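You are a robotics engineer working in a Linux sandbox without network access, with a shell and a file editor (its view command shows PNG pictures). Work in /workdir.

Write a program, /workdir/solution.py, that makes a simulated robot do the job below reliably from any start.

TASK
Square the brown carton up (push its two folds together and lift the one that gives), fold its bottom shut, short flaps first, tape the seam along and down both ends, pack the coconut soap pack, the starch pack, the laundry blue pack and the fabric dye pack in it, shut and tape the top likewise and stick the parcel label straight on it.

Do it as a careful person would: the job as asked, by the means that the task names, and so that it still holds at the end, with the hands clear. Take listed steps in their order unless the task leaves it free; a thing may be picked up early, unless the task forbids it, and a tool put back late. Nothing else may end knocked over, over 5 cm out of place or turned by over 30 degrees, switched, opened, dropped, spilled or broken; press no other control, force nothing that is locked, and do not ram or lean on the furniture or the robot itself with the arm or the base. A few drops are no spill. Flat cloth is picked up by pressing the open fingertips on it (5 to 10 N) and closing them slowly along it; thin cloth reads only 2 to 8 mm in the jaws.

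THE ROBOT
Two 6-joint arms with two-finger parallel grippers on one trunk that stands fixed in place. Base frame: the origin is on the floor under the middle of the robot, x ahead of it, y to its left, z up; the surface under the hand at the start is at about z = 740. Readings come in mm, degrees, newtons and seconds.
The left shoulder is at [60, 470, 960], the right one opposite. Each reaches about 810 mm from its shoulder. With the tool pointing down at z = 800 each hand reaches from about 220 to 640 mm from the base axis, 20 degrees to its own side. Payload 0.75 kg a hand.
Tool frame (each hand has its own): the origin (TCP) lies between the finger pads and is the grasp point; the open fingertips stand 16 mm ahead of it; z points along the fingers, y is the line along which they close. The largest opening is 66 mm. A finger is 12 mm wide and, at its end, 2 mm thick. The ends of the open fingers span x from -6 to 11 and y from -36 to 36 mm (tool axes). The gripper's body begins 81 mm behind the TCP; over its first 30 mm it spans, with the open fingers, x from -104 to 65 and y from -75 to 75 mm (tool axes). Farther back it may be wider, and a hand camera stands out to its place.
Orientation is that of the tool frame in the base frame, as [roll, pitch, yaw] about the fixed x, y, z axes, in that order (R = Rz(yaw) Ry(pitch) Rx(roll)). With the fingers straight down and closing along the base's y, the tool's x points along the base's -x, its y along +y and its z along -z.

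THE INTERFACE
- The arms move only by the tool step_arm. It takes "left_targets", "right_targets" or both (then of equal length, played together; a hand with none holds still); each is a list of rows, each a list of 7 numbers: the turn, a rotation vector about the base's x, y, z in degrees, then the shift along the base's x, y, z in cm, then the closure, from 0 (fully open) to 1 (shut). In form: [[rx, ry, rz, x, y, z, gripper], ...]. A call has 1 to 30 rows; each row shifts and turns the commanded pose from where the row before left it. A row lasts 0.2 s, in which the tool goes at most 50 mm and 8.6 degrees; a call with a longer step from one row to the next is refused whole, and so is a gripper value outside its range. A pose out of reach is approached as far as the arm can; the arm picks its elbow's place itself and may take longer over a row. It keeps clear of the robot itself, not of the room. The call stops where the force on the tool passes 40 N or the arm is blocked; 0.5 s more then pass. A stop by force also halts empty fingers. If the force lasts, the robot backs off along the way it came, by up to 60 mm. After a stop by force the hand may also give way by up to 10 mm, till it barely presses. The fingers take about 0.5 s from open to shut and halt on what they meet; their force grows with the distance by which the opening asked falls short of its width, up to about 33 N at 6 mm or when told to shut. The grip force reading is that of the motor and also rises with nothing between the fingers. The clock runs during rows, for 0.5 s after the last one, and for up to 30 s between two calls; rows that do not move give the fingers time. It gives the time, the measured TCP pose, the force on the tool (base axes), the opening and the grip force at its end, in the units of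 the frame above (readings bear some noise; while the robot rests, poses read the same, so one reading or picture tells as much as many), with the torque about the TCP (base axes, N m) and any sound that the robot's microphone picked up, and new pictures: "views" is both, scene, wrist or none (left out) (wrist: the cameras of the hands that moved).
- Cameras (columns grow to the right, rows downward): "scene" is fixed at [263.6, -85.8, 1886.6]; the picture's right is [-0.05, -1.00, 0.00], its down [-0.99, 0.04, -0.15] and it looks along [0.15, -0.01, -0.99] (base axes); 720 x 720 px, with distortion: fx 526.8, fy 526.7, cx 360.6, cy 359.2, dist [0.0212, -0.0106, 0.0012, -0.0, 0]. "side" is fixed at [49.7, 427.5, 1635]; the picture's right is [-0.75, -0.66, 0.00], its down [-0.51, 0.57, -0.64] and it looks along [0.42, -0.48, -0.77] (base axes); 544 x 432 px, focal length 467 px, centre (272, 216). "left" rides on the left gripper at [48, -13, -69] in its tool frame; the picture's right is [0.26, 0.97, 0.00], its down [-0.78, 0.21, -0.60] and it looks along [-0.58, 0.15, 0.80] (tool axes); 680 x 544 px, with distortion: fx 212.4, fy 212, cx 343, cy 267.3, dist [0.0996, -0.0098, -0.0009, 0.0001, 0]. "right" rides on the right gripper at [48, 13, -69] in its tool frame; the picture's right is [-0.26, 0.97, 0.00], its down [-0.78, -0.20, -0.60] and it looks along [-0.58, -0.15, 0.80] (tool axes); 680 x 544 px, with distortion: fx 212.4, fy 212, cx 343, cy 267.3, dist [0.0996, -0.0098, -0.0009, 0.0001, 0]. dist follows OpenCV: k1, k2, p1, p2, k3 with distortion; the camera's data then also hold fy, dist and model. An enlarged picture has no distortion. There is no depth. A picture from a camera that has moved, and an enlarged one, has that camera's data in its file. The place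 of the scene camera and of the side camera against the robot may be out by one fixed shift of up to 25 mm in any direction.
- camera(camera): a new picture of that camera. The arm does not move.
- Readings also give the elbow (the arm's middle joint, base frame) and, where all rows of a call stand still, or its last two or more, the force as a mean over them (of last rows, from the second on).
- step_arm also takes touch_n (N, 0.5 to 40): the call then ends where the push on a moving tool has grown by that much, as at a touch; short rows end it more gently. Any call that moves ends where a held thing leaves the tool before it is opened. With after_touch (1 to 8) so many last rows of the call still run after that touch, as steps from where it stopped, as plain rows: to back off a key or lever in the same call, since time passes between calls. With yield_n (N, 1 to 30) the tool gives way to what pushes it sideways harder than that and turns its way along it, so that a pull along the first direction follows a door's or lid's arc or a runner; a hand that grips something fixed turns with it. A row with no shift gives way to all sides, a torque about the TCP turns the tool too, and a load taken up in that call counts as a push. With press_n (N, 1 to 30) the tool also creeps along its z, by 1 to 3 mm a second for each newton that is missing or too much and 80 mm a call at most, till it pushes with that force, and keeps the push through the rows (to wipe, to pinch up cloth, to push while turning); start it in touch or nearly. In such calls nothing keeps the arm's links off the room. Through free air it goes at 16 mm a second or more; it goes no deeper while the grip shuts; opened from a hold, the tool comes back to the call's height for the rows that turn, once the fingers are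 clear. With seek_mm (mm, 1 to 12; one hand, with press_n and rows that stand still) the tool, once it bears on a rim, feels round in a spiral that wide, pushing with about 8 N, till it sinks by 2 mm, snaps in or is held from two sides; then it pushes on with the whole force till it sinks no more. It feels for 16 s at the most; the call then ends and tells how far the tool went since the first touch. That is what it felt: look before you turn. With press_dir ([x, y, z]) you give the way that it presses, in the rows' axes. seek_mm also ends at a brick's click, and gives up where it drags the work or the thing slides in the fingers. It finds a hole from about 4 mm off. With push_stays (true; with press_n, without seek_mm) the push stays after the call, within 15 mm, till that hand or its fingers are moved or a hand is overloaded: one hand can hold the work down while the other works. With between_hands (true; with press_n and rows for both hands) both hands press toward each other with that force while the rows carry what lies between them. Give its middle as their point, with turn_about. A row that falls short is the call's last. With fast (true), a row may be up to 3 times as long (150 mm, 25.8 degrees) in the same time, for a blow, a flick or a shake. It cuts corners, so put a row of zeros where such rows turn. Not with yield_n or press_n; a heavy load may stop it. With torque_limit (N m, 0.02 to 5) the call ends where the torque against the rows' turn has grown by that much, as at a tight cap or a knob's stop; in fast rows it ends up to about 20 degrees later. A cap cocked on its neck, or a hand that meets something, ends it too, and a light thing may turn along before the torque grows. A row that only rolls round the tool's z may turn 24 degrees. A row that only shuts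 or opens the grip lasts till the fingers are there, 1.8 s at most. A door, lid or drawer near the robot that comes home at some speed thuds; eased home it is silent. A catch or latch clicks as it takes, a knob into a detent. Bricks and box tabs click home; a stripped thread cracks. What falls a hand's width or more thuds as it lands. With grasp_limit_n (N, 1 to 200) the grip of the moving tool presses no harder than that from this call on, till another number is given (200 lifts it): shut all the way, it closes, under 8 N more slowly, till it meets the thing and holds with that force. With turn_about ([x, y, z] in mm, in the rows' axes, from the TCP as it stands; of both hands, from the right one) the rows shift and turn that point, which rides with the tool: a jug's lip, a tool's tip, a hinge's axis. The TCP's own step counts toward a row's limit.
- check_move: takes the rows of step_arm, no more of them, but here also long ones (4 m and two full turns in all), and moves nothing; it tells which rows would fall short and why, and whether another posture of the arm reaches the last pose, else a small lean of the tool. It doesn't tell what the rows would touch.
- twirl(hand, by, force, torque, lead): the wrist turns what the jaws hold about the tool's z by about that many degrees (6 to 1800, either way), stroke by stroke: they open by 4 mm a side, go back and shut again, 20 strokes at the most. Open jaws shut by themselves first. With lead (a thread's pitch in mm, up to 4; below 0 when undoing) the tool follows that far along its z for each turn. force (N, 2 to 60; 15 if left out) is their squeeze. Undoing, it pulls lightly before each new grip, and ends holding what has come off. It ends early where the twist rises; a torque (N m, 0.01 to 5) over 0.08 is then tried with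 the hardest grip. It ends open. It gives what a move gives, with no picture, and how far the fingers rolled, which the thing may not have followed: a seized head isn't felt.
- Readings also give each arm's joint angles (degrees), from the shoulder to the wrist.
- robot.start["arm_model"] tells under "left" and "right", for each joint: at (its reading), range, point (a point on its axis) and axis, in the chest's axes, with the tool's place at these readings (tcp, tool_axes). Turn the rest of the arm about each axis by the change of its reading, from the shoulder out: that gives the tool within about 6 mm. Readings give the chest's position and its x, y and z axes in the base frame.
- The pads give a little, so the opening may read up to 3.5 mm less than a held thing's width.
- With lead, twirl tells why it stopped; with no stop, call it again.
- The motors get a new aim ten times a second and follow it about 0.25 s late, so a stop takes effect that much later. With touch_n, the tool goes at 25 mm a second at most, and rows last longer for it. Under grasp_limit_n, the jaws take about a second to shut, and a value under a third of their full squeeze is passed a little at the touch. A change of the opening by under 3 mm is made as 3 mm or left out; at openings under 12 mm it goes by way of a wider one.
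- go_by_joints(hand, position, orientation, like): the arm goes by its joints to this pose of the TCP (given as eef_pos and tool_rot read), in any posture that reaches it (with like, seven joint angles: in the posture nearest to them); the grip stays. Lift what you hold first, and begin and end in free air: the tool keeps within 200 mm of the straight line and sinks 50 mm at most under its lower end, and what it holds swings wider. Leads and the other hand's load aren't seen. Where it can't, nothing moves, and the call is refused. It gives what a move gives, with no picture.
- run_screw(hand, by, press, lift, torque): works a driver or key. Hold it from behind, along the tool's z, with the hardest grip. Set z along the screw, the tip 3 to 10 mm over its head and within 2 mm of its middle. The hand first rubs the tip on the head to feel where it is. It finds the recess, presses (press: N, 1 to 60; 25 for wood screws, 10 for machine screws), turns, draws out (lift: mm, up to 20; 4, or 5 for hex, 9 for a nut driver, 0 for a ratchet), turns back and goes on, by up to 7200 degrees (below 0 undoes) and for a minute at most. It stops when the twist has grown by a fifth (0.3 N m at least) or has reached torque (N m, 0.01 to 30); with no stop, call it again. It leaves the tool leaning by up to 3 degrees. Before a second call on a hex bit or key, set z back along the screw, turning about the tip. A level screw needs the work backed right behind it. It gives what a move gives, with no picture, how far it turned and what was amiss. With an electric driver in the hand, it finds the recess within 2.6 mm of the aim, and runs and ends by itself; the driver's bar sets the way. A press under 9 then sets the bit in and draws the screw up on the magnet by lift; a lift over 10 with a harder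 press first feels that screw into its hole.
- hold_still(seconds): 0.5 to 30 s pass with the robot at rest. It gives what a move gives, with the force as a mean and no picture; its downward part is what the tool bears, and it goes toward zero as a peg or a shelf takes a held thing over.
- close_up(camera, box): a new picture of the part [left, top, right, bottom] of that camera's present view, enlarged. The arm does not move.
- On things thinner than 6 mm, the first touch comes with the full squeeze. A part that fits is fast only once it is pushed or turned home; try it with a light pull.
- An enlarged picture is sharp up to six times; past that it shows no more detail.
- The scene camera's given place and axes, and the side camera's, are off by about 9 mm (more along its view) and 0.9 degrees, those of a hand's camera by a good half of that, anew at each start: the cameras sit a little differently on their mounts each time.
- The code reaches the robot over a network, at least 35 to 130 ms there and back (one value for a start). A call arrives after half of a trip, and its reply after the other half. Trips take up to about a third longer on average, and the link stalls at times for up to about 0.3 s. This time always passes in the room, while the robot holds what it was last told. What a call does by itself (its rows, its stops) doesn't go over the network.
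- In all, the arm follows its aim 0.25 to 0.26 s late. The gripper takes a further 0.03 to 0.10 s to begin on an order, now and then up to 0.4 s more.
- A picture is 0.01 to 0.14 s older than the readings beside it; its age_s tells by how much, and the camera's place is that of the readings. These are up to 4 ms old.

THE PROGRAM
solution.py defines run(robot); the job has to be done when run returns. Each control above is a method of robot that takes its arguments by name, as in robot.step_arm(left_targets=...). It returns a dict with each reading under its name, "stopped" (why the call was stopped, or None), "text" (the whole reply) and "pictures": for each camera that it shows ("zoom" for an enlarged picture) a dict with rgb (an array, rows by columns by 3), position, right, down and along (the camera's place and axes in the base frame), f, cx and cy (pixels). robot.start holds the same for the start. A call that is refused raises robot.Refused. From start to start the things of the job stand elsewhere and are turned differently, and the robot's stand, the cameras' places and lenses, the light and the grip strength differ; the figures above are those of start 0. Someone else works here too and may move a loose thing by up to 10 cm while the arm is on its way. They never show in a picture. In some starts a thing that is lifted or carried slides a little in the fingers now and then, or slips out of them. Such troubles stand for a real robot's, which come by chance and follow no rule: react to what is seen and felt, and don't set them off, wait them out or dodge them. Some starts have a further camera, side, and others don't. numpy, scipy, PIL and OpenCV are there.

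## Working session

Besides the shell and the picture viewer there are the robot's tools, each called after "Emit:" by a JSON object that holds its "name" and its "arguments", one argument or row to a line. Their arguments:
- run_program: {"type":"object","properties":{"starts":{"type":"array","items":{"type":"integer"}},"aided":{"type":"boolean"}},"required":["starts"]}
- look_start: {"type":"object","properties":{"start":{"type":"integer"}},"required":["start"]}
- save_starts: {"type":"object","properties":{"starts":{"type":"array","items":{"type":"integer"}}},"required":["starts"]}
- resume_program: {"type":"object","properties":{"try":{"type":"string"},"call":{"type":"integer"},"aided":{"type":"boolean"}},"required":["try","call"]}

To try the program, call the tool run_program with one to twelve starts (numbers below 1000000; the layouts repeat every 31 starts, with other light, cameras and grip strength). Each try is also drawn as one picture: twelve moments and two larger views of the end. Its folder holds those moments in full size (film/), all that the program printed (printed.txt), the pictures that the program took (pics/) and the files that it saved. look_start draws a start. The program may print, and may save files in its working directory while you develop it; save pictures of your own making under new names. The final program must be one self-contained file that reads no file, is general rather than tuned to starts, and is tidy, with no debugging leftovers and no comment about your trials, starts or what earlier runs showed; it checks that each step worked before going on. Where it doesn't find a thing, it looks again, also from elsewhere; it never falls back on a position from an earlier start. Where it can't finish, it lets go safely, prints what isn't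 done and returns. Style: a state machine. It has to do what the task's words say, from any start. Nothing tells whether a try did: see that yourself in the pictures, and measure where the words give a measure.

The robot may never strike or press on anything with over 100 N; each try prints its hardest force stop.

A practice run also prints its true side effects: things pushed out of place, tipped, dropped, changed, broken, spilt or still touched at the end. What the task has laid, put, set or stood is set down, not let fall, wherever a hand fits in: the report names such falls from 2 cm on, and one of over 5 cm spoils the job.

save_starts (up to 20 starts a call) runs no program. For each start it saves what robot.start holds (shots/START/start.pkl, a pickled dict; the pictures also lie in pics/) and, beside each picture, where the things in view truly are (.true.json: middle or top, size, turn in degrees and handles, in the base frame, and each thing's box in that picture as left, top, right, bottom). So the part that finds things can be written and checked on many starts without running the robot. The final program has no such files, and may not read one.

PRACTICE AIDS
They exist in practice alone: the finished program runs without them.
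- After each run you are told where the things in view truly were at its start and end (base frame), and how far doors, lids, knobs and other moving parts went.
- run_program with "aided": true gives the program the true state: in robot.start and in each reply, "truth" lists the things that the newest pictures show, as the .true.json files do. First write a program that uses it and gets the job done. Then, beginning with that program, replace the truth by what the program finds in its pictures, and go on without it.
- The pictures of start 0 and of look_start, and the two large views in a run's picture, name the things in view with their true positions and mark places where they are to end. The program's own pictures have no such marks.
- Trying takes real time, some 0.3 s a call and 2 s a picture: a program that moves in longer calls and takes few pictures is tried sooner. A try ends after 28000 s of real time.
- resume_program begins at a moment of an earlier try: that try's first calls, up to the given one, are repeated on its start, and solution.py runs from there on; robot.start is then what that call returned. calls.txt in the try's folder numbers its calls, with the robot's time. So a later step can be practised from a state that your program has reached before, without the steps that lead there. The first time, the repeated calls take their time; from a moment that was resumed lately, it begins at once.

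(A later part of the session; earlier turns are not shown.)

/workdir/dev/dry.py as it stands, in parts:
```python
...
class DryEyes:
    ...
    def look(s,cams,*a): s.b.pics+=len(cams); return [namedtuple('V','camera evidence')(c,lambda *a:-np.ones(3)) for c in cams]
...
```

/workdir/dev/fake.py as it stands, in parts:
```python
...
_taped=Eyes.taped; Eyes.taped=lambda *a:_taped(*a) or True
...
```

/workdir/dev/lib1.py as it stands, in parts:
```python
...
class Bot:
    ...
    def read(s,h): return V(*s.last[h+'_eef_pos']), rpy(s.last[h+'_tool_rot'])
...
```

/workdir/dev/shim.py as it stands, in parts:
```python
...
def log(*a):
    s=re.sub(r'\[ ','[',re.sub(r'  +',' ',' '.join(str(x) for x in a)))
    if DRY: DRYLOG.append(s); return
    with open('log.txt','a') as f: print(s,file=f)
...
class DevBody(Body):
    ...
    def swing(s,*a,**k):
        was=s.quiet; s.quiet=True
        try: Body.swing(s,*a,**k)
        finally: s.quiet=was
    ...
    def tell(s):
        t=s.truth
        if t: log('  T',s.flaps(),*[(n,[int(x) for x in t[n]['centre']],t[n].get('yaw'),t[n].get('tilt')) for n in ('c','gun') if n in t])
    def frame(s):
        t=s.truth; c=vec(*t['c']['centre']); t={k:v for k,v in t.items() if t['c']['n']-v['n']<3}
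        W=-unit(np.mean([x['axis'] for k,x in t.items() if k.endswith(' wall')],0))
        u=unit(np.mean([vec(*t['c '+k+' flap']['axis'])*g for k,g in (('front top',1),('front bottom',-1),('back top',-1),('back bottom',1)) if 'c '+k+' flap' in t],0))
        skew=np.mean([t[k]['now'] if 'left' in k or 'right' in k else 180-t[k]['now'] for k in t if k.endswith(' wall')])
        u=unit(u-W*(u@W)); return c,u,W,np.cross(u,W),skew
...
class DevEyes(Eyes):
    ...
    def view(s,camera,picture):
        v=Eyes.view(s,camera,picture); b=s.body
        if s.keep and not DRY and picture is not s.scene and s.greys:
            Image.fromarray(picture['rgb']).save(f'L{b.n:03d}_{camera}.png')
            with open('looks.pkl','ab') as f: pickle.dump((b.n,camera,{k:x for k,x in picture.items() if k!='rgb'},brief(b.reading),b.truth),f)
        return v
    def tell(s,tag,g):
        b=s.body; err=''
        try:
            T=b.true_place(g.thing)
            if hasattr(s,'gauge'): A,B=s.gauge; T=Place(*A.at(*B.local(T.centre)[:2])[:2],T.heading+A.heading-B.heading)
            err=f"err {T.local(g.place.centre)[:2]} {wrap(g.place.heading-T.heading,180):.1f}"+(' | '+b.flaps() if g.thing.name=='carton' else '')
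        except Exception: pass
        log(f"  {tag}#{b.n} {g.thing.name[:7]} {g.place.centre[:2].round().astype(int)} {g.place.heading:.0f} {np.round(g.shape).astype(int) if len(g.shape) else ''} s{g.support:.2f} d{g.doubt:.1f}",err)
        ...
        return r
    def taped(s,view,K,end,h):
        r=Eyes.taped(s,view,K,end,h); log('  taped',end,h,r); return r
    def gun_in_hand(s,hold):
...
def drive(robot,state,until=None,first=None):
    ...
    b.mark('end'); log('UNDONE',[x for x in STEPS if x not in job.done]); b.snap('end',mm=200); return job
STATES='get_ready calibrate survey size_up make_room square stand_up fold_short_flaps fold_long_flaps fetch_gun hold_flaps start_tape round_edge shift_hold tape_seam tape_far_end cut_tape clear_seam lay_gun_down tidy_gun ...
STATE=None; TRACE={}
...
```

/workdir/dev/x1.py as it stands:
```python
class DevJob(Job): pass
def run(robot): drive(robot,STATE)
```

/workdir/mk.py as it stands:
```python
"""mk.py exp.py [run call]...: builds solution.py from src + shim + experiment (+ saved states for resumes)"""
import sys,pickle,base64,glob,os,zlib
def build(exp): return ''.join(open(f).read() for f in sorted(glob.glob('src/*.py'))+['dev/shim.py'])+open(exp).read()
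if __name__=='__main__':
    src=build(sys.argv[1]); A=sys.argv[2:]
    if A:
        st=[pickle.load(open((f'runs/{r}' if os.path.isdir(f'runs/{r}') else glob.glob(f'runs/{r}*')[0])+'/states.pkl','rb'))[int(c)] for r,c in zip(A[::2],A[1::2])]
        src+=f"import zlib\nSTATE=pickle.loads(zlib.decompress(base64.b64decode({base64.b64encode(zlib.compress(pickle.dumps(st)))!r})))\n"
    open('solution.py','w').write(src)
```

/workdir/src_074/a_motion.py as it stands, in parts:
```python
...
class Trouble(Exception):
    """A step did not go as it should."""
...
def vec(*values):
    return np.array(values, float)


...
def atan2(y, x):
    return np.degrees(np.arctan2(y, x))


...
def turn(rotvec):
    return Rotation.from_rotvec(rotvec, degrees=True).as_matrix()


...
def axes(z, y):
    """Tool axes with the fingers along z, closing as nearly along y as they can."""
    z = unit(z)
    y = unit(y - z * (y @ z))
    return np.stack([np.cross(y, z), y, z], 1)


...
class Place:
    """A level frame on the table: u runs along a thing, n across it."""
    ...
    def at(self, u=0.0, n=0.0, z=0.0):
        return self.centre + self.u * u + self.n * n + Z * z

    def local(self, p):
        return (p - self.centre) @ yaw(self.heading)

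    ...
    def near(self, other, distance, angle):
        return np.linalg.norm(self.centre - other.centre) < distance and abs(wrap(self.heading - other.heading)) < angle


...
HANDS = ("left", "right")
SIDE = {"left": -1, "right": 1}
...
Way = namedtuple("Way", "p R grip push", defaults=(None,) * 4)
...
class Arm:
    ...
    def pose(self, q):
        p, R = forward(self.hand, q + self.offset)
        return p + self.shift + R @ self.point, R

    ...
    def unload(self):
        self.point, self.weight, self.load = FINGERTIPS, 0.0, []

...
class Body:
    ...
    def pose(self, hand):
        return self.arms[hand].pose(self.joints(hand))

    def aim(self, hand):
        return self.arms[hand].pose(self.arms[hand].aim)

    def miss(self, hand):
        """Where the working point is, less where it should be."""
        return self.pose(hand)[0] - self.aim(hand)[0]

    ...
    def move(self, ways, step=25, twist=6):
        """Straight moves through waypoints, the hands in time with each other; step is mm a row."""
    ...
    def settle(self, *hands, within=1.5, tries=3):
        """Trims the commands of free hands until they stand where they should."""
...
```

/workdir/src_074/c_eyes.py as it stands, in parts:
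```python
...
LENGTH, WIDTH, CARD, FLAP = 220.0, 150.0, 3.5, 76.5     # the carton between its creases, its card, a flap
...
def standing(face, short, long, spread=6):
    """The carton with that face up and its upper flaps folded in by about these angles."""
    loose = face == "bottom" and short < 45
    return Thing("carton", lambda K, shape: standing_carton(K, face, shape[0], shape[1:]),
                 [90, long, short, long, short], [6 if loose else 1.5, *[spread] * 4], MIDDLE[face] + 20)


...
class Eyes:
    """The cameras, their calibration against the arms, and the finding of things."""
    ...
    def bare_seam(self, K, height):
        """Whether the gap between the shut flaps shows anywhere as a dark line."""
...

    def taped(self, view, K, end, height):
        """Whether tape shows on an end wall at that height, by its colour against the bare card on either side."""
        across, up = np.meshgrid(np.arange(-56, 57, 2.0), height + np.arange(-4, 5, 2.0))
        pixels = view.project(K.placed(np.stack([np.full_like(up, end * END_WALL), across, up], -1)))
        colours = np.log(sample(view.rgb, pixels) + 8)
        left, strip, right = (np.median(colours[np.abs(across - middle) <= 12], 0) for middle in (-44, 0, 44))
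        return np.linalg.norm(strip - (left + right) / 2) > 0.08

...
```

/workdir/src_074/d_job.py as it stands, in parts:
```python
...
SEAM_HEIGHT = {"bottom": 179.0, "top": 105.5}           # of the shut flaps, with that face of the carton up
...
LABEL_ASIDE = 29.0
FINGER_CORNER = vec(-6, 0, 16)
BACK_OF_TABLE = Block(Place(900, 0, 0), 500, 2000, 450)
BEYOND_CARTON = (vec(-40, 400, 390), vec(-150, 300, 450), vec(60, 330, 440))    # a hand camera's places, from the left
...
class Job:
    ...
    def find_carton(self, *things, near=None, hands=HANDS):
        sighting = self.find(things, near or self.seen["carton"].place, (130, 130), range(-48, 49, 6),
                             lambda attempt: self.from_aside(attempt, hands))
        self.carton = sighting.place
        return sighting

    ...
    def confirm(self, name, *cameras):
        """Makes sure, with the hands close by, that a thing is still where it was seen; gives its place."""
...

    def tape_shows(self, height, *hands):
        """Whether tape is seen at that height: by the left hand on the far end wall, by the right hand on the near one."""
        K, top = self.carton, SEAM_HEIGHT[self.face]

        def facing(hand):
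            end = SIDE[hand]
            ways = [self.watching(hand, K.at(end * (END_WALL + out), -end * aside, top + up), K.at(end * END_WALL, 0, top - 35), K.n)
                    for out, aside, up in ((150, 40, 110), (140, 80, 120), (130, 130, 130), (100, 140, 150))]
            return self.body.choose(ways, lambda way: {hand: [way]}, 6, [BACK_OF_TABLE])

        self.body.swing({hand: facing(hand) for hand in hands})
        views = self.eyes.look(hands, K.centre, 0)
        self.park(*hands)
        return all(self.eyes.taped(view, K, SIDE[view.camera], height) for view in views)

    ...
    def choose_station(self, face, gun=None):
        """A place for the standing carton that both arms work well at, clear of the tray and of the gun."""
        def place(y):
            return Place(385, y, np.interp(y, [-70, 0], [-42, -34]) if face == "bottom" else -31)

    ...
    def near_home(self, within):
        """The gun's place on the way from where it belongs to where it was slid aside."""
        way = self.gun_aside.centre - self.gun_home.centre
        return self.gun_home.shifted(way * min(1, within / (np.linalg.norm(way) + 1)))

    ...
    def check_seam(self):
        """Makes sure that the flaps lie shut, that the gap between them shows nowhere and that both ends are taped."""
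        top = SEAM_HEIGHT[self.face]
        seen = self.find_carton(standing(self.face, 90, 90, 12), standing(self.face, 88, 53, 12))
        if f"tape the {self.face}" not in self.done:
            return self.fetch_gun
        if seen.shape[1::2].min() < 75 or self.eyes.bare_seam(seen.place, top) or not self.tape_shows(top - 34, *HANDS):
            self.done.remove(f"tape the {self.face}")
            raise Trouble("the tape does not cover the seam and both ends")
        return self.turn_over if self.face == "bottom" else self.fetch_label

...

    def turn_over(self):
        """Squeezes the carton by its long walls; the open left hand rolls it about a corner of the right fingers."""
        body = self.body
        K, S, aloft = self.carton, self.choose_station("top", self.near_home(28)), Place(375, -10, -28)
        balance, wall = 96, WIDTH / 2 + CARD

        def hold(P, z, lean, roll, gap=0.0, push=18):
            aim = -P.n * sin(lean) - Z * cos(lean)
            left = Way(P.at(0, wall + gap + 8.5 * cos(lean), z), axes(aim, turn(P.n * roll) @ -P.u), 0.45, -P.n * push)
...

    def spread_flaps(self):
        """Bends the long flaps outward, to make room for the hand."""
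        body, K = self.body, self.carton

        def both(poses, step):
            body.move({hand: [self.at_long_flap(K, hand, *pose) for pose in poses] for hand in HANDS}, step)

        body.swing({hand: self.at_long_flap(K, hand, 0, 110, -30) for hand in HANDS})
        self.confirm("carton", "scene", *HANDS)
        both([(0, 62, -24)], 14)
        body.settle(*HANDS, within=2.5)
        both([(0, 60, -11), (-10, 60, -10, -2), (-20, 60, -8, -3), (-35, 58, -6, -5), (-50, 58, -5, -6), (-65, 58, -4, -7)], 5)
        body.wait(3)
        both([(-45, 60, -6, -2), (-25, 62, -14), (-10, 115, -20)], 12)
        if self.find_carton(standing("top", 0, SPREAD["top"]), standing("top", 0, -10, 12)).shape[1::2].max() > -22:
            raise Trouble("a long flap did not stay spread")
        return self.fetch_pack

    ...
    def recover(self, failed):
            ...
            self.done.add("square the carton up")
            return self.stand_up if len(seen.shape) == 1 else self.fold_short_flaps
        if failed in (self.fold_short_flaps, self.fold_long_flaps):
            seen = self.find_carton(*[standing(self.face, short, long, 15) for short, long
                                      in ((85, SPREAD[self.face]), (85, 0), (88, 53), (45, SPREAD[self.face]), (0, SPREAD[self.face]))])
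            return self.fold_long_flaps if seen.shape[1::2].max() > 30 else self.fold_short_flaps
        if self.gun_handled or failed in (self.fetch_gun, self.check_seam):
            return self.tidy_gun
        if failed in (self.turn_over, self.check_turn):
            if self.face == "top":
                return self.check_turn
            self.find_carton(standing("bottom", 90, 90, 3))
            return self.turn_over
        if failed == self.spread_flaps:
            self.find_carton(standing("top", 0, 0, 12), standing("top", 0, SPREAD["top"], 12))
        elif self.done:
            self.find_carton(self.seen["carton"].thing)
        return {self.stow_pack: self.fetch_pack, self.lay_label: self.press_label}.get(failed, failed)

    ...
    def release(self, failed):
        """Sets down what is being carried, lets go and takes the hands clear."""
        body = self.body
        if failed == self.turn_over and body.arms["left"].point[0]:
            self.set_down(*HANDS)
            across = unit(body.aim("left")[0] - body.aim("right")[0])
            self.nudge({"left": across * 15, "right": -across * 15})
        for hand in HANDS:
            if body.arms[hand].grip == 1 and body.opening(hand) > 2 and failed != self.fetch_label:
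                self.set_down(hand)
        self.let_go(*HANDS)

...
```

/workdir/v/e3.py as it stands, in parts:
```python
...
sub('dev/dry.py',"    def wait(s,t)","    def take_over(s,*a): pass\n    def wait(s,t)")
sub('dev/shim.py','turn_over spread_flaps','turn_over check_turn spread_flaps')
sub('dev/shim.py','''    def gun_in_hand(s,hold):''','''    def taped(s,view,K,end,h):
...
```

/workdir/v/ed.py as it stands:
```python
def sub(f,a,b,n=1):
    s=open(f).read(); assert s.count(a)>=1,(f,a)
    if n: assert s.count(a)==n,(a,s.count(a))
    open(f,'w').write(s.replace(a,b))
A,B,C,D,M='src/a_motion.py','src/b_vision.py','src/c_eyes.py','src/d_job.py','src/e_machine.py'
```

```bash
cd /workdir && cat > v/e80.py <<'EOF'
exec(open('v/ed.py').read())
s=open(D).read()
a=s.index('    def turn_over(self):'); b=s.index('    def spread_flaps(self):')
s=s[:a]+'''    def clasp(self, P, z, tilt, roll, gap=0.0, push=18):
        """Both open hands on the long walls of a carton at P, rolled with it, their wrists raised by the share tilt."""
        ways = {}
        for hand, slant in (("left", -0.58 * Z), ("right", -0.55 * P.u - 0.78 * Z)):
            inward = P.n * SIDE[hand]
            R = axes(inward + slant * tilt, turn(-P.n * roll) @ np.cross(slant, inward))
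            out = WIDTH / 2 + CARD + gap + 8.5 * abs(R[:, 0] @ inward)
            ways[hand] = Way(P.at(z=z) - inward * out, R, 0.45, inward * push)
        return ways

    def carry(self, poses, *pace):
        self.body.move({hand: [self.clasp(*pose)[hand] for pose in poses] for hand in HANDS}, *pace)

    def lift_carton(self):
        body, K, (z, roll) = self.body, self.carton, CLASP[self.face]
        for arm in body.arms.values():
            arm.point = FINGER_ENDS
        body.swing(self.clasp(K, 215, 1, roll, 30, 0))
        self.confirm("carton", "scene", *HANDS)
        self.carry([(K, z, 1, roll, 14, 0)], 15)
        body.settle(*HANDS)
        self.carry([(K, z, 1, roll, 0, 0), (K, z, 1, roll)], 4)
        self.carry([(K, z + 30, 1, roll)], 12)
        if (body.miss("right") - body.miss("left")) @ K.n > 25:
            raise Trouble("the carton is not between the hands")

    def put_carton(self):
        S, (z, roll) = self.station, CLASP["top"]
        self.carry([(S, z + 40, 0.7, roll), (S, z + 15, 0.8, roll)], 12, 5)
        self.carry([(S, z - 2, 0.8, roll), (S, z - 2, 0.8, roll, 0, 0), (S, z, 0.8, roll, 14, 0)], 4)
        self.carry([(S, 215, 1.1, roll, 30, 0)], 15)
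        for arm in self.body.arms.values():
            arm.unload()

    def turn_over(self):
        """Squeezes the carton between the hands, which roll it over in the air."""
        self.lift_carton()
        self.carry([(self.carton, 195, 0.55, 0), *[(ALOFT, 205, 0, roll) for roll in (0, 60, 120, 180)]], 12, 6)
        self.face, self.station = "top", self.choose_station("top", self.near_home(28))
        self.carry([(self.station, 160, 0.55, 180)], 12, 5)
        self.put_carton()
        return self.check_turn

    def check_turn(self):
        """The carton's outline is the same either way up, so the tape on an end wall has to tell."""
        K = self.find_carton(standing("top", 0, 0, 3), near=self.station).place
        foot, head = self.tape_on_ends((32, SEAM_HEIGHT["bottom"] - 32), "left")
        if foot < head:
            self.face = "bottom"
            raise Trouble("the carton did not turn over")
        return self.spread_flaps if K.near(self.station, 35, 10) else self.replace_carton

    def replace_carton(self):
        """Brings the open carton to its station, where the arms reach all of it."""
        self.lift_carton()
        self.put_carton()
        if not self.find_carton(standing("top", 0, 0, 3), near=self.station).place.near(self.station, 35, 10):
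            raise Trouble("the carton is not where the arms reach it")
        return self.spread_flaps

'''+s[b:]
open(D,'w').write(s)
sub(D,'''    def tape_shows(self, height, *hands):
        """Whether tape is seen at that height: by the left hand on the far end wall, by the right hand on the near one."""''','''    def tape_on_ends(self, heights, *hands):
        """How plainly tape shows at these heights: to the left hand on the far end wall, to the right hand on the near one."""''')
sub(D,'''        return all(self.eyes.taped(view, K, SIDE[view.camera], height) for view in views)''','''        return [self.eyes.tape_contrast(view, K, SIDE[view.camera], height) for view in views for height in heights]''')
sub(D,'''        if seen.shape[1::2].min() < 75 or self.eyes.bare_seam(seen.place, top) or not self.tape_shows(top - 34, *HANDS):''','''        if seen.shape[1::2].min() < 75 or self.eyes.bare_seam(seen.place, top) or min(self.tape_on_ends([top - 34], *HANDS)) < 0.08:''')
sub(D,'''FINGER_CORNER = vec(-6, 0, 16)
''','''FINGER_CORNER, FINGER_ENDS = vec(-6, 0, 16), vec(2.5, 0, 16)
CLASP = {"bottom": (99, 0), "top": (80, 180)}           # the height and the roll of the hands that carry the carton
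ALOFT = Place(385, -15, -18)                            # where they turn it over
''')
sub(D,'''        if failed in (self.turn_over, self.check_turn):''','''        if failed in (self.turn_over, self.check_turn, self.replace_carton):''')
sub(D,'''        if failed == self.turn_over and body.arms["left"].point[0]:''','''        if np.array_equal(body.arms["left"].point, FINGER_ENDS):''')
sub(C,'''    def taped(self, view, K, end, height):
        """Whether tape shows on an end wall at that height, by its colour against the bare card on either side."""''','''    def tape_contrast(self, view, K, end, height):
        """How much the middle of an end wall differs in colour, at that height, from the bare card on either side."""''')
sub(C,'''        return np.linalg.norm(strip - (left + right) / 2) > 0.08''','''        return np.linalg.norm(strip - (left + right) / 2)''')
S='dev/shim.py'
sub(S,'''    def taped(s,view,K,end,h):
        r=Eyes.taped(s,view,K,end,h); log('  taped',end,h,r); return r''','''    def tape_contrast(s,view,K,end,h):
        r=Eyes.tape_contrast(s,view,K,end,h); log('  taped',end,h,round(r,3),'foot',round(Eyes.tape_contrast(s,view,K,end,32),3)); return r''')
sub(S,'turn_over check_turn','turn_over check_turn replace_carton')
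EOF
python3 v/e80.py && grep -n "taped\|tape_shows" dev/*.py | cut -c1-170; sed -n 1,200p dev/fake.py | grep -n "turn_over\|face" | cut -c1-200
```

```text
dev/dry.py:83:    def taped(s,v,K,end,h): s.b.where[f'e{end}{h}']=K.local(s.b.aim(v.camera)[0]).round(); return True
dev/fake.py:59:_taped=Eyes.taped; Eyes.taped=lambda *a:_taped(*a) or True
dev/seam.py:1:"""seam.py run face starts...: rectified views of the taped seam (top, near end, far end) from the check_seam looks"""
dev/shim.py:106:        r=Eyes.tape_contrast(s,view,K,end,h); log('  taped',end,h,round(r,3),'foot',round(Eyes.tape_contrast(s,view,K,end,32),3)); return r
50:    elif t.name=='tape gun': P=s.gun_aside if CUR[0]=='make_room' or CUR[0]=='fetch_gun' and s.face=='bottom' else Place(*LAY['gun']).moved(-93.7,-17.3)
58:Body.miss=lambda s,h: _miss(s,h)*(CUR[0] not in('turn_over','start_tape','tape_far_end'))
```

```bash
cd /workdir && cat > v/e81.py <<'EOF'
exec(open('v/ed.py').read())
sub(D,'''        if failed in (self.turn_over, self.check_turn, self.replace_carton):''','''        if failed in (self.turn_over, self.check_turn):''')
sub(D,'''        return {self.stow_pack: self.fetch_pack, self.lay_label: self.press_label}.get(failed, failed)''','''        onward = {self.replace_carton: self.spread_flaps, self.stow_pack: self.fetch_pack, self.lay_label: self.press_label}
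        return onward.get(failed, failed)''')
sub('dev/fake.py','''_taped=Eyes.taped; Eyes.taped=lambda *a:_taped(*a) or True''','''_taped=Eyes.tape_contrast; Eyes.tape_contrast=lambda *a:_taped(*a)*0+1/a[-1]*40''')
sub('dev/dry.py','''def taped(s,v,K,end,h): s.b.where[f'e{end}{h}']=K.local(s.b.aim(v.camera)[0]).round(); return True''','''def tape_contrast(s,v,K,end,h): s.b.where[f'e{end}{h}']=K.local(s.b.aim(v.camera)[0]).round(); return 40/h''')
EOF
python3 v/e81.py && cat > dev/x7.py <<'EOF'
class DevJob(Job): pass
def rolllog(job):
    s=job.body
    if not s.arms['left'].push.any() or not s.truth: return
    e=job.eyes; e.keep=False; v=e.look(['scene'],vec(380,-20,900),230)[0]; e.keep=True; Image.fromarray(np.clip(v.rgb,0,255).astype('u1')).save(f'g{s.n:03d}.png')
    c,u,w,n,skew=s.frame(); L=lambda h:np.array([u,n,w])@(s.pose(h)[0]-c); R=s.pose('left')[1]; Q=s.pose('right')[1]
    log('  roll',round(atan2(u[2],w[2])),'l',L('left').round(),'r',L('right').round(),'y.n',round(57*R[:,1]@n,1),round(57*Q[:,1]@n,1),'y',round(atan2(R[:,1]@w,R[:,1]@u)),round(atan2(Q[:,1]@w,Q[:,1]@u)))
TRACE['turn_over']=TRACE['replace_carton']=rolllog
def run(robot): drive(robot,STATE,until=lambda j,n:n=='spread_flaps')
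EOF
python3 mk.py dev/x1.py && timeout 300 python3 dev/fake.py 15 | tail -5; grep -n -A14 "== turn_over" log.txt 2>/dev/null | tail -20 | cut -c1-160
```

```text
 see#493 carton [384 -16] -27 [89 88 90 89 90] s0.97 d0.1 
 see#496 label [397 9] -27 s1.00 d0.2 
== end @496 t898
UNDONE []
cpu 25.0929696559906
```

```bash
cd /workdir && python3 mk.py dev/x7.py
```

```text
(no output)
```

Emit:
{"name": "run_program", "arguments": {
  "starts": [93,94,96,103],
  "aided": true
}}

```text
start 93: the program ran to its end; ended at 627 s after 334 calls; force stops 4, the hardest at 40 N; side effects: none; picture: runs/075_start93/film.png
truly, at the start (base frame, mm): brown carton middle [407.0, -59.0, 742.0], turned -99.0 degrees; coconut soap pack middle [347.0, 238.0, 762.0], turned 37.0 degrees; brown carton inside top [363.0, -53.0, 818.0], turned -99.0 degrees; starch pack middle [400.0, 168.0, 761.0], turned 37.0 degrees; laundry blue pack middle [449.0, 315.0, 759.0], turned 37.0 degrees; fabric dye pack middle [502.0, 245.0, 758.0], turned 37.0 degrees; parcel label middle [483.0, -575.0, 815.0], turned -115.0 degrees; goods tray middle [425.0, 241.0, 745.0], turned -53.0 degrees; brown carton left bottom flap middle [328.0, -12.0, 748.0], turned to 0.0 degrees (shut 90.0, open 0.0); brown carton left wall middle [412.0, -25.0, 748.0], turned to 2.0 degrees (shut 90.0, open 0.0); brown carton front bottom flap middle [319.0, -46.0, 742.0], turned to 0.0 degrees (shut 90.0, open 0.0); brown carton back bottom flap middle [296.0, -194.0, 751.0], turned to 0.0 degrees (shut 90.0, open 0.0); brown carton left top flap middle [496.0, -38.0, 748.0], turned to 0.0 degrees (shut 90.0, open 0.0); brown carton right bottom flap middle [295.0, -229.0, 744.0],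 turned to -0.0 degrees (shut 90.0, open 0.0); brown carton back wall middle [384.0, -208.0, 751.0], turned to 178.0 degrees (shut 90.0, open 0.0); brown carton front top flap middle [495.0, -73.0, 742.0], turned to 0.0 degrees (shut 90.0, open 0.0)
truly, at the end (base frame, mm): brown carton middle [389.0, -146.0, 866.0], turned -18.0 degrees; coconut soap pack middle [347.0, 238.0, 762.0], turned 37.0 degrees; brown carton inside top [413.0, -73.0, 911.0], turned -18.0 degrees; starch pack middle [400.0, 168.0, 761.0], turned 37.0 degrees; laundry blue pack middle [449.0, 315.0, 759.0], turned 37.0 degrees; fabric dye pack middle [502.0, 245.0, 758.0], turned 37.0 degrees; parcel label middle [483.0, -575.0, 815.0], turned -115.0 degrees; brown carton front bottom flap middle [401.0, -109.0, 917.0], turned to 90.5 degrees (shut 90.0, open 0.0); blue tape gun middle [482.0, -412.0, 769.0], turned -5.0 degrees; brown carton right bottom flap middle [482.0, -95.0, 911.0], turned to 93.6 degrees (shut 90.0, open 0.0); label feeder middle [506.0, -586.0, 777.0], turned -115.0 degrees; brown carton front top flap middle [390.0, -145.0, 778.0], turned to 1.5 degrees (shut 90.0, open 0.0); brown carton left bottom flap middle [341.0, -49.0, 907.0], turned to 99.7 degrees (shut 90.0, open 0.0); brown carton back bottom flap middle [422.0, -35.0, 917.0], turned to 90.6 degrees (shut 90.0, open 0.0); brown carton back wall middle [434.0, 2.0, 866.0], turned to 89.1 degrees (shut 90.0, open 0.0); goods tray middle [425.0, 241.0, 745.0], turned -53.0 degrees
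truly, parts that move: brown carton left bottom flap turns from 90 (shut) to 0 (open) degrees: 0 at the start, 0 to 164.9 on the way, 99.7 at the end; brown carton left wall turns from 90 (shut) to 0 (open) degrees: 2 at the start, 2 to 135 on the way, 90.9 at the end; brown carton front bottom flap turns from 90 (shut) to 0 (open) degrees: 0 at the start, -1.5 to 90.8 on the way, 90.5 at the end; brown carton back bottom flap turns from 90 (shut) to 0 (open) degrees: 0 at the start, -7 to 91 on the way, 90.6 at the end; brown carton left top flap turns from 90 (shut) to 0 (open) degrees: 0 at the start, 0 to 0 on the way, -0 at the end; brown carton right bottom flap turns from 90 (shut) to 0 (open) degrees: -0 at the start, -0 to 153.9 on the way, 93.6 at the end; brown carton back wall turns from 90 (shut) to 0 (open) degrees: 178 at the start, 45 to 178 on the way, 89.1 at the end; brown carton front top flap turns from 90 (shut) to 0 (open) degrees: 0 at the start, -3.1 to 6 on the way, 1.5 at the end
turn_over: stopped in row 5 (right hand): the force on the tool passed its limit at 40 N (the readings are from after the stop); the commanded pose is now the measured one.
check_turn: the carton did not turn over.
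turn_over: stopped in row 5 (right hand): the force on the tool passed its limit at 40 N (the readings are from after the stop); the commanded pose is now the measured one.
check_turn: the carton did not turn over.
turn_over: stopped in row 4 (right hand): the force on the tool passed its limit at 40 N (the readings are from after the stop); the commanded pose is now the measured one.
check_turn: the carton did not turn over.
turn_over: stopped in row 4 (right hand): the force on the tool passed its limit at 40 N (the readings are from after the stop); the commanded pose is now the measured one.

start 94: the program ran to its end; ended at 637 s after 328 calls; force stops 4, the hardest at 40 N; side effects: none; picture: runs/075_start94/film.png
truly, at the start (base frame, mm): brown carton middle [471.0, -69.0, 742.0], turned -98.0 degrees; coconut soap pack middle [592.0, 258.0, 762.0], turned -145.0 degrees; brown carton inside top [427.0, -63.0, 818.0], turned -98.0 degrees; starch pack middle [541.0, 330.0, 761.0], turned -145.0 degrees; laundry blue pack middle [487.0, 184.0, 759.0], turned -145.0 degrees; fabric dye pack middle [436.0, 256.0, 758.0], turned -145.0 degrees; parcel label middle [486.0, -620.0, 815.0], turned -89.0 degrees; brown carton left bottom flap middle [392.0, -22.0, 748.0], turned to 0.0 degrees (shut 90.0, open 0.0); brown carton front bottom flap middle [383.0, -56.0, 742.0], turned to 0.0 degrees (shut 90.0, open 0.0); brown carton back bottom flap middle [362.0, -205.0, 751.0], turned to 0.0 degrees (shut 90.0, open 0.0); brown carton left wall middle [476.0, -34.0, 748.0], turned to 2.0 degrees (shut 90.0, open 0.0); brown carton back wall middle [449.0, -217.0, 751.0], turned to 178.0 degrees (shut 90.0, open 0.0); goods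 tray middle [514.0, 257.0, 745.0], turned 125.0 degrees; brown carton left top flap middle [560.0, -46.0, 748.0], turned to 0.0 degrees (shut 90.0, open 0.0); brown carton back top flap middle [537.0, -230.0, 751.0], turned to 0.0 degrees (shut 90.0, open 0.0); brown carton front top flap middle [559.0, -82.0, 742.0], turned to 0.0 degrees (shut 90.0, open 0.0)
truly, at the end (base frame, mm): brown carton middle [386.0, -132.0, 866.0], turned -20.0 degrees; coconut soap pack middle [592.0, 258.0, 762.0], turned -145.0 degrees; brown carton inside top [413.0, -60.0, 911.0], turned -20.0 degrees; starch pack middle [541.0, 330.0, 761.0], turned -145.0 degrees; laundry blue pack middle [487.0, 184.0, 759.0], turned -145.0 degrees; fabric dye pack middle [436.0, 256.0, 758.0], turned -145.0 degrees; parcel label middle [486.0, -620.0, 815.0], turned -89.0 degrees; brown carton front bottom flap middle [399.0, -96.0, 917.0], turned to 90.5 degrees (shut 90.0, open 0.0); blue tape gun middle [486.0, -406.0, 769.0], turned 16.0 degrees; brown carton right bottom flap middle [480.0, -86.0, 910.0], turned to 94.3 degrees (shut 90.0, open 0.0); brown carton front top flap middle [386.0, -131.0, 778.0], turned to 1.5 degrees (shut 90.0, open 0.0); brown carton left bottom flap middle [342.0, -33.0, 907.0], turned to 99.6 degrees (shut 90.0, open 0.0); brown carton right wall middle [516.0, -99.0, 866.0], turned to 91.1 degrees (shut 90.0, open 0.0); brown carton back bottom flap middle [423.0, -23.0, 917.0], turned to 90.5 degrees (shut 90.0, open 0.0); brown carton back wall middle [437.0, 13.0, 866.0], turned to 88.9 degrees (shut 90.0, open 0.0); label feeder middle [512.0, -619.0, 777.0], turned -89.0 degrees
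truly, parts that move: brown carton left bottom flap turns from 90 (shut) to 0 (open) degrees: 0 at the start, 0 to 165 on the way, 99.6 at the end; brown carton front bottom flap turns from 90 (shut) to 0 (open) degrees: 0 at the start, -1.5 to 90.8 on the way, 90.5 at the end; brown carton back bottom flap turns from 90 (shut) to 0 (open) degrees: 0 at the start, -7.5 to 90.8 on the way, 90.5 at the end; brown carton left wall turns from 90 (shut) to 0 (open) degrees: 2 at the start, 2 to 135 on the way, 91.1 at the end; brown carton back wall turns from 90 (shut) to 0 (open) degrees: 178 at the start, 45 to 178 on the way, 88.9 at the end; brown carton left top flap turns from 90 (shut) to 0 (open) degrees: 0 at the start, 0 to 0 on the way, -0 at the end; brown carton back top flap turns from 90 (shut) to 0 (open) degrees: 0 at the start, -1.5 to 6.5 on the way, -0.3 at the end; brown carton front top flap turns from 90 (shut) to 0 (open) degrees: 0 at the start, -5 to 4.5 on the way, 1.5 at the end
turn_over: stopped in row 4 (right hand): the force on the tool passed its limit at 40 N (the readings are from after the stop); the commanded pose is now the measured one.
check_turn: the carton did not turn over.
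turn_over: stopped in row 4 (right hand): the force on the tool passed its limit at 40 N (the readings are from after the stop); the commanded pose is now the measured one.
check_turn: the carton did not turn over.
turn_over: stopped in row 4 (right hand): the force on the tool passed its limit at 40 N (the readings are from after the stop); the commanded pose is now the measured one.
check_turn: the carton did not turn over.
turn_over: stopped in row 4 (right hand): the force on the tool passed its limit at 40 N (the readings are from after the stop); the commanded pose is now the measured one.

start 96: the program ran to its end; ended at 640 s after 335 calls; force stops 4, the hardest at 40 N; side effects: none; picture: runs/075_start96/film.png
truly, at the start (base frame, mm): brown carton middle [416.0, -8.0, 742.0], turned -86.0 degrees; coconut soap pack middle [645.0, 218.0, 762.0], turned -168.0 degrees; brown carton inside top [372.0, -11.0, 818.0], turned -86.0 degrees; starch pack middle [627.0, 304.0, 761.0], turned -168.0 degrees; laundry blue pack middle [520.0, 191.0, 759.0], turned -168.0 degrees; fabric dye pack middle [501.0, 277.0, 758.0], turned -168.0 degrees; parcel label middle [451.0, -530.0, 815.0], turned -76.0 degrees; brown carton back bottom flap middle [338.0, -164.0, 751.0], turned to 0.0 degrees (shut 90.0, open 0.0); brown carton back wall middle [427.0, -157.0, 751.0], turned to 178.0 degrees (shut 90.0, open 0.0); brown carton front bottom flap middle [327.0, -14.0, 742.0], turned to 0.0 degrees (shut 90.0, open 0.0); brown carton left bottom flap middle [329.0, 21.0, 748.0], turned to 0.0 degrees (shut 90.0, open 0.0); brown carton left wall middle [414.0, 27.0, 748.0], turned to 2.0 degrees (shut 90.0, open 0.0); brown carton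 back top flap middle [515.0, -151.0, 751.0], turned to 0.0 degrees (shut 90.0, open 0.0); goods tray middle [573.0, 247.0, 745.0], turned 102.0 degrees; brown carton front top flap middle [505.0, -2.0, 742.0], turned to 0.0 degrees (shut 90.0, open 0.0); brown carton left top flap middle [498.0, 33.0, 748.0], turned to 0.0 degrees (shut 90.0, open 0.0)
truly, at the end (base frame, mm): brown carton middle [391.0, -136.0, 866.0], turned -29.0 degrees; coconut soap pack middle [645.0, 218.0, 762.0], turned -168.0 degrees; brown carton inside top [428.0, -69.0, 911.0], turned -29.0 degrees; starch pack middle [627.0, 304.0, 761.0], turned -168.0 degrees; laundry blue pack middle [520.0, 191.0, 759.0], turned -168.0 degrees; fabric dye pack middle [501.0, 277.0, 758.0], turned -168.0 degrees; parcel label middle [451.0, -530.0, 815.0], turned -76.0 degrees; blue tape gun middle [356.0, -360.0, 769.0], turned -11.0 degrees; brown carton front bottom flap middle [409.0, -103.0, 917.0], turned to 90.5 degrees (shut 90.0, open 0.0); label feeder middle [476.0, -524.0, 777.0], turned -76.0 degrees; brown carton right bottom flap middle [490.0, -105.0, 910.0], turned to 95.1 degrees (shut 90.0, open 0.0); brown carton right wall middle [524.0, -123.0, 866.0], turned to 91.4 degrees (shut 90.0, open 0.0); brown carton front top flap middle [391.0, -136.0, 778.0], turned to 1.4 degrees (shut 90.0, open 0.0); brown carton left bottom flap middle [362.0, -32.0, 907.0], turned to 99.2 degrees (shut 90.0, open 0.0); brown carton back bottom flap middle [443.0, -34.0, 917.0], turned to 90.4 degrees (shut 90.0, open 0.0); brown carton left wall middle [328.0, -14.0, 866.0], turned to 91.4 degrees (shut 90.0, open 0.0)
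truly, parts that move: brown carton back bottom flap turns from 90 (shut) to 0 (open) degrees: 0 at the start, -7.6 to 90.8 on the way, 90.4 at the end; brown carton back wall turns from 90 (shut) to 0 (open) degrees: 178 at the start, 45 to 178 on the way, 88.6 at the end; brown carton front bottom flap turns from 90 (shut) to 0 (open) degrees: 0 at the start, -1.5 to 90.7 on the way, 90.5 at the end; brown carton left bottom flap turns from 90 (shut) to 0 (open) degrees: 0 at the start, 0 to 164.6 on the way, 99.2 at the end; brown carton left wall turns from 90 (shut) to 0 (open) degrees: 2 at the start, 2 to 135 on the way, 91.4 at the end; brown carton back top flap turns from 90 (shut) to 0 (open) degrees: 0 at the start, -2.6 to 6.5 on the way, 0.2 at the end; brown carton front top flap turns from 90 (shut) to 0 (open) degrees: 0 at the start, -5.1 to 4.2 on the way, 1.4 at the end; brown carton left top flap turns from 90 (shut) to 0 (open) degrees: 0 at the start, 0 to 0 on the way, -0 at the end
turn_over: stopped in row 4 (right hand): the force on the tool passed its limit at 40 N (the readings are from after the stop); the commanded pose is now the measured one.
check_turn: the carton did not turn over.
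turn_over: stopped in row 4 (right hand): the force on the tool passed its limit at 40 N (the readings are from after the stop); the commanded pose is now the measured one.
check_turn: the carton did not turn over.
turn_over: stopped in row 4 (right hand): the force on the tool passed its limit at 40 N (the readings are from after the stop); the commanded pose is now the measured one.
check_turn: the carton did not turn over.
turn_over: stopped in row 4 (right hand): the force on the tool passed its limit at 40 N (the readings are from after the stop); the commanded pose is now the measured one.

start 103: the program ran to its end; ended at 611 s after 331 calls; force stops 4, the hardest at 40 N; side effects: none; picture: runs/075_start103/film.png
truly, at the start (base frame, mm): brown carton middle [446.0, 90.0, 742.0], turned -90.0 degrees; coconut soap pack middle [485.0, 331.0, 762.0], turned 162.0 degrees; brown carton inside top [401.0, 90.0, 818.0], turned -90.0 degrees; starch pack middle [513.0, 414.0, 761.0], turned 162.0 degrees; laundry blue pack middle [363.0, 372.0, 759.0], turned 162.0 degrees; fabric dye pack middle [391.0, 455.0, 758.0], turned 162.0 degrees; parcel label middle [420.0, -422.0, 815.0], turned -90.0 degrees; brown carton back bottom flap middle [357.0, -60.0, 751.0], turned to 0.0 degrees (shut 90.0, open 0.0); brown carton back wall middle [446.0, -60.0, 751.0], turned to 178.0 degrees (shut 90.0, open 0.0); brown carton front bottom flap middle [357.0, 90.0, 742.0], turned to 0.0 degrees (shut 90.0, open 0.0); brown carton left bottom flap middle [361.0, 125.0, 748.0], turned to 0.0 degrees (shut 90.0, open 0.0); brown carton back top flap middle [535.0, -60.0, 751.0], turned to 0.0 degrees (shut 90.0, open 0.0); brown carton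 left wall middle [446.0, 125.0, 748.0], turned to 2.0 degrees (shut 90.0, open 0.0); brown carton front top flap middle [535.0, 90.0, 742.0], turned to 0.0 degrees (shut 90.0, open 0.0); blue tape gun middle [451.0, -265.0, 769.0], turned 0.0 degrees; brown carton left top flap middle [531.0, 125.0, 748.0], turned to 0.0 degrees (shut 90.0, open 0.0)
truly, at the end (base frame, mm): brown carton middle [411.0, -113.0, 866.0], turned -23.0 degrees; coconut soap pack middle [485.0, 331.0, 762.0], turned 162.0 degrees; brown carton inside top [441.0, -43.0, 911.0], turned -23.0 degrees; starch pack middle [513.0, 414.0, 761.0], turned 162.0 degrees; laundry blue pack middle [363.0, 372.0, 759.0], turned 162.0 degrees; fabric dye pack middle [391.0, 455.0, 758.0], turned 162.0 degrees; parcel label middle [420.0, -422.0, 815.0], turned -90.0 degrees; label feeder middle [446.0, -422.0, 777.0], turned -90.0 degrees; blue tape gun middle [453.0, -266.0, 769.0], turned -1.0 degrees; brown carton front bottom flap middle [426.0, -78.0, 917.0], turned to 90.4 degrees (shut 90.0, open 0.0); brown carton right bottom flap middle [507.0, -71.0, 910.0], turned to 94.5 degrees (shut 90.0, open 0.0); brown carton back bottom flap middle [452.0, -5.0, 917.0], turned to 90.3 degrees (shut 90.0, open 0.0); brown carton left bottom flap middle [371.0, -12.0, 907.0], turned to 99.5 degrees (shut 90.0, open 0.0); brown carton back wall middle [467.0, 30.0, 866.0], turned to 88.3 degrees (shut 90.0, open 0.0); brown carton front top flap middle [412.0, -113.0, 778.0], turned to 1.2 degrees (shut 90.0, open 0.0); brown carton left wall middle [336.0, 2.0, 866.0], turned to 91.7 degrees (shut 90.0, open 0.0)
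truly, parts that move: brown carton back bottom flap turns from 90 (shut) to 0 (open) degrees: 0 at the start, -7.8 to 90.7 on the way, 90.3 at the end; brown carton back wall turns from 90 (shut) to 0 (open) degrees: 178 at the start, 45 to 178 on the way, 88.3 at the end; brown carton front bottom flap turns from 90 (shut) to 0 (open) degrees: 0 at the start, -1.5 to 90.6 on the way, 90.4 at the end; brown carton left bottom flap turns from 90 (shut) to 0 (open) degrees: 0 at the start, 0 to 165.1 on the way, 99.5 at the end; brown carton back top flap turns from 90 (shut) to 0 (open) degrees: 0 at the start, -1.4 to 7.5 on the way, -0.3 at the end; brown carton left wall turns from 90 (shut) to 0 (open) degrees: 2 at the start, 2 to 135 on the way, 91.7 at the end; brown carton front top flap turns from 90 (shut) to 0 (open) degrees: 0 at the start, -6 to 5.4 on the way, 1.2 at the end; brown carton left top flap turns from 90 (shut) to 0 (open) degrees: 0 at the start, 0 to 0 on the way, 0 at the end
turn_over: stopped in row 4 (right hand): the force on the tool passed its limit at 40 N (the readings are from after the stop); the commanded pose is now the measured one.
check_turn: the carton did not turn over.
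turn_over: stopped in row 4 (right hand): the force on the tool passed its limit at 40 N (the readings are from after the stop); the commanded pose is now the measured one.
check_turn: the carton did not turn over.
turn_over: stopped in row 4 (right hand): the force on the tool passed its limit at 40 N (the readings are from after the stop); the commanded pose is now the measured one.
check_turn: the carton did not turn over.
turn_over: stopped in row 4 (right hand): the force on the tool passed its limit at 40 N (the readings are from after the stop); the commanded pose is now the measured one.
```

```bash
cd /workdir && for s in 93 103; do grep -A26 -m1 "== turn_over" runs/075_start$s/log.txt | cut -c1-190; done; grep -h taped runs/075_start*/log.txt | tr '\n' ';' | cut -c1-1500
```

```text
== turn_over @199 t413
 conf#203 carton [381 -36] -33 [90 87 85 86 90] s0.94 d0.2 err [0.4 1.3] 0.0 | bB91 bW89 fB91 lB104 lW91 rB98 rW91
#204 l p[432 44 841] e[0 -2 2] F[1 0 3] g36 r p[329 -117 839] e[3 1 0] F[-7 -5 4] g36
#208 l p[424 32 837] e[-1 -2 -2] F[17 13 0] g36 r p[335 -107 838] e[1 0 -1] F[-15 -19 4] g36
 roll 180 l [-2. 159. 29.] r [-1. -6. 28.] y.n 0.1 -0.4 y -180 35
#210 l p[422 35 861] e[-3 1 -8] F[11 16 -6] g36 r p[336 -105 872] e[2 1 3] F[-8 -16 -7] g36
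 roll -180 l [-4. 158. 5.] r [-1. -6. -3.] y.n 0.3 0.2 y -179 35
#213 l p[387 43 943] e[-22 -17 -2] F[9 -6 -6] g36 r p[357 -82 952] e[-4 8 7] F[5 3 -6] g36
 roll 180 l [-42. 142. -77.] r [-7. 19. -86.] y.n 8.0 -10.0 y 0 -145
#215 l p[401 10 924] e[-26 -27 24] F[-11 6 13] g36 r p[349 -93 934] e[6 10 34] F[-2 1 7] g34
 roll 180 l [-18. 130. -58.] r [-10. 15. -68.] y.n -3.2 -2.4 y -1 -146
 NOTE#217 {'stopped': 'stopped in row 5 (right hand): the force on the tool passed its limit at 40 N (the readings are from after the stop); the commanded pose is now the measured one', 'sto
#217
TROUBLE turn_over stopped in row 5 (right hand): the force on the tool passed its limit at 40 N (the readings are from after the stop); the commanded pose is now the measured one
 T bB91 bT4 bW89 fB91 lB102 lW91 rB97 rW91 ('c', [355, -102, 866], -31.0, 90) ('gun', [482, -412, 769], -5.0, 0)
== recover:turn_over @218 t442
#221 l p[434 48 1022] e[2 0 12] F[6 -4 -5] g36
#222 r p[344 -131 1017] e[3 -2 7] F[0 1 -7] g37
== check_turn @222 t449
 see#228 carton [387 -52] -30 [91 2 0 -1 0] s0.88 d0.2 err [-0.3 1.7] -0.3 | bB91 bW89 fB91 lB101 lW91 rB96 rW91
 taped -1 32 0.134 foot 0.134
 taped -1 147.0 0.96 foot 0.134
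TROUBLE check_turn the carton did not turn over
 T bB91 bW89 fB91 lB101 lW91 rB96 rW91 ('c', [350, -121, 866], -30.0, 90) ('gun', [482, -412, 769], -5.0, 0)
== recover:check_turn @232 t468
 see#235 carton [387 -52] -30 [91 86 90 92 90] s0.93 d0.2 err [-1.1 2. ] -0.8 | bB91 bW89 fB91 lB101 lW91 rB96 rW91
== turn_over @235 t468
== turn_over @196 t404
 conf#200 carton [390 -28] -33 [92 86 89 88 90] s0.89 d0.2 err [0.4 1.7] -0.1 | bB91 bW88 fB90 lB101 lW92 rB96 rW92
#201 l p[443 53 841] e[0 0 2] F[4 -1 3] g36 r p[336 -110 841] e[1 0 2] F[-7 -4 6] g36
#205 l p[432 40 836] e[-3 -2 -3] F[30 4 -7] g36 r p[343 -98 838] e[0 0 -1] F[-11 -18 5] g36
 roll 180 l [-8. 155. 30.] r [-6. -9. 28.] y.n 0.1 0.3 y -180 35
#207 l p[430 41 861] e[-5 0 -8] F[7 16 -7] g36 r p[343 -98 866] e[0 0 -3] F[-8 -15 -9] g36
 roll 180 l [-10. 156. 6.] r [-5. -8. 1.] y.n 0.3 -0.1 y -179 35
#210 l p[391 42 944] e[-18 -17 -1] F[14 -8 -9] g36 r p[360 -84 947] e[-1 6 2] F[8 4 -9] g36
 roll 180 l [-63. 131. -78.] r [-19. 9. -81.] y.n 13.3 -13.0 y 0 -144
#212 l p[404 27 924] e[-23 -26 24] F[-14 9 14] g36 r p[356 -80 935] e[14 6 35] F[1 -3 9] g35
 roll 180 l [-45. 128. -58.] r [-24. 13. -69.] y.n 0.8 -4.0 y -1 -146
 NOTE#214 {'stopped': 'stopped in row 4 (right hand): the force on the tool passed its limit at 40 N (the readings are from after the stop); the commanded pose is now the measured one', 'sto
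#214
TROUBLE turn_over stopped in row 4 (right hand): the force on the tool passed its limit at 40 N (the readings are from after the stop); the commanded pose is now the measured one
 T bB91 bT6 bW88 fB90 lB100 lW92 rB96 rW92 ('c', [374, -97, 866], -34.0, 90) ('gun', [453, -266, 769], -1.0, 0)
== recover:turn_over @215 t431
#218 l p[434 65 1019] e[2 -1 9] F[-2 0 -8] g36
#219 r p[352 -121 1017] e[5 -1 7] F[2 0 -8] g37
== check_turn @219 t438
 see#225 carton [400 -61] -31 [92 -4 0 -2 0] s0.70 d0.2 err [1.1 -1.1] -0.7 | bB91 bW88 fB90 lB100 rB95 rW92
 taped -1 32 0.117 foot 0.117
 taped -1 147.0 0.957 foot 0.117
TROUBLE check_turn the carton did not turn over
 T bB91 bW88 fB90 lB100 lW92 rB95 rW92 ('c', [366, -128, 866], -31.0, 90) ('gun', [453, -266, 769], -1.0, 0)
== recover:check_turn @229 t457
 see#232 carton [400 -59] -31 [92 89 90 92 90] s0.92 d0.1 err [0.3 1.8] -0.4 | bB91 bW88 fB90 lB100 rB95 rW92
== turn_over @232 t457
 taped -1 145.0 0.817 foot 0.01; taped 1 145.0 0.305 foot 0.097; taped -1 32 0.117 foot 0.117; taped -1 147.0 0.957 foot 0.117; taped -1 32 0.083 foot 0.083; taped -1 147.0 1.014 foot 0.083; taped -1 32 0.066 foot 0.066; taped -1 147.0 0.977 foot 0.066; taped -1 145.0 0.856 foot 0.05; taped 1 145.0 0.164 foot 1.84; taped -1 32 0.134 foot 0.134; taped -1 147.0 0.96 foot 0.134; taped -1 32 0.104 foot 0.104; taped -1 147.0 0.939 foot 0.104; taped -1 32 0.155 foot 0.155; taped -1 147.0 0.879 foot 0.155; taped -1 145.0 0.945 foot 1.952; taped 1 145.0 0.235 foot 0.0; taped -1 32 0.138 foot 0.138; taped -1 147.0 0.879 foot 0.138; taped -1 32 0.066 foot 0.066; taped -1 147.0 0.886 foot 0.066; taped -1 32 0.075 foot 0.075; taped -1 147.0 0.884 foot 0.075; taped -1 145.0 0.804 foot 0.009; taped 1 145.0 0.163 foot 0.0; taped -1 32 0.115 foot 0.115; taped -1 147.0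 0.925 foot 0.115; taped -1 32 0.067 foot 0.067; taped -1 147.0 0.88 foot 0.067; taped -1 32 0.105 foot 0.105; taped -1 147.0 0.888 foot 0.105;
```

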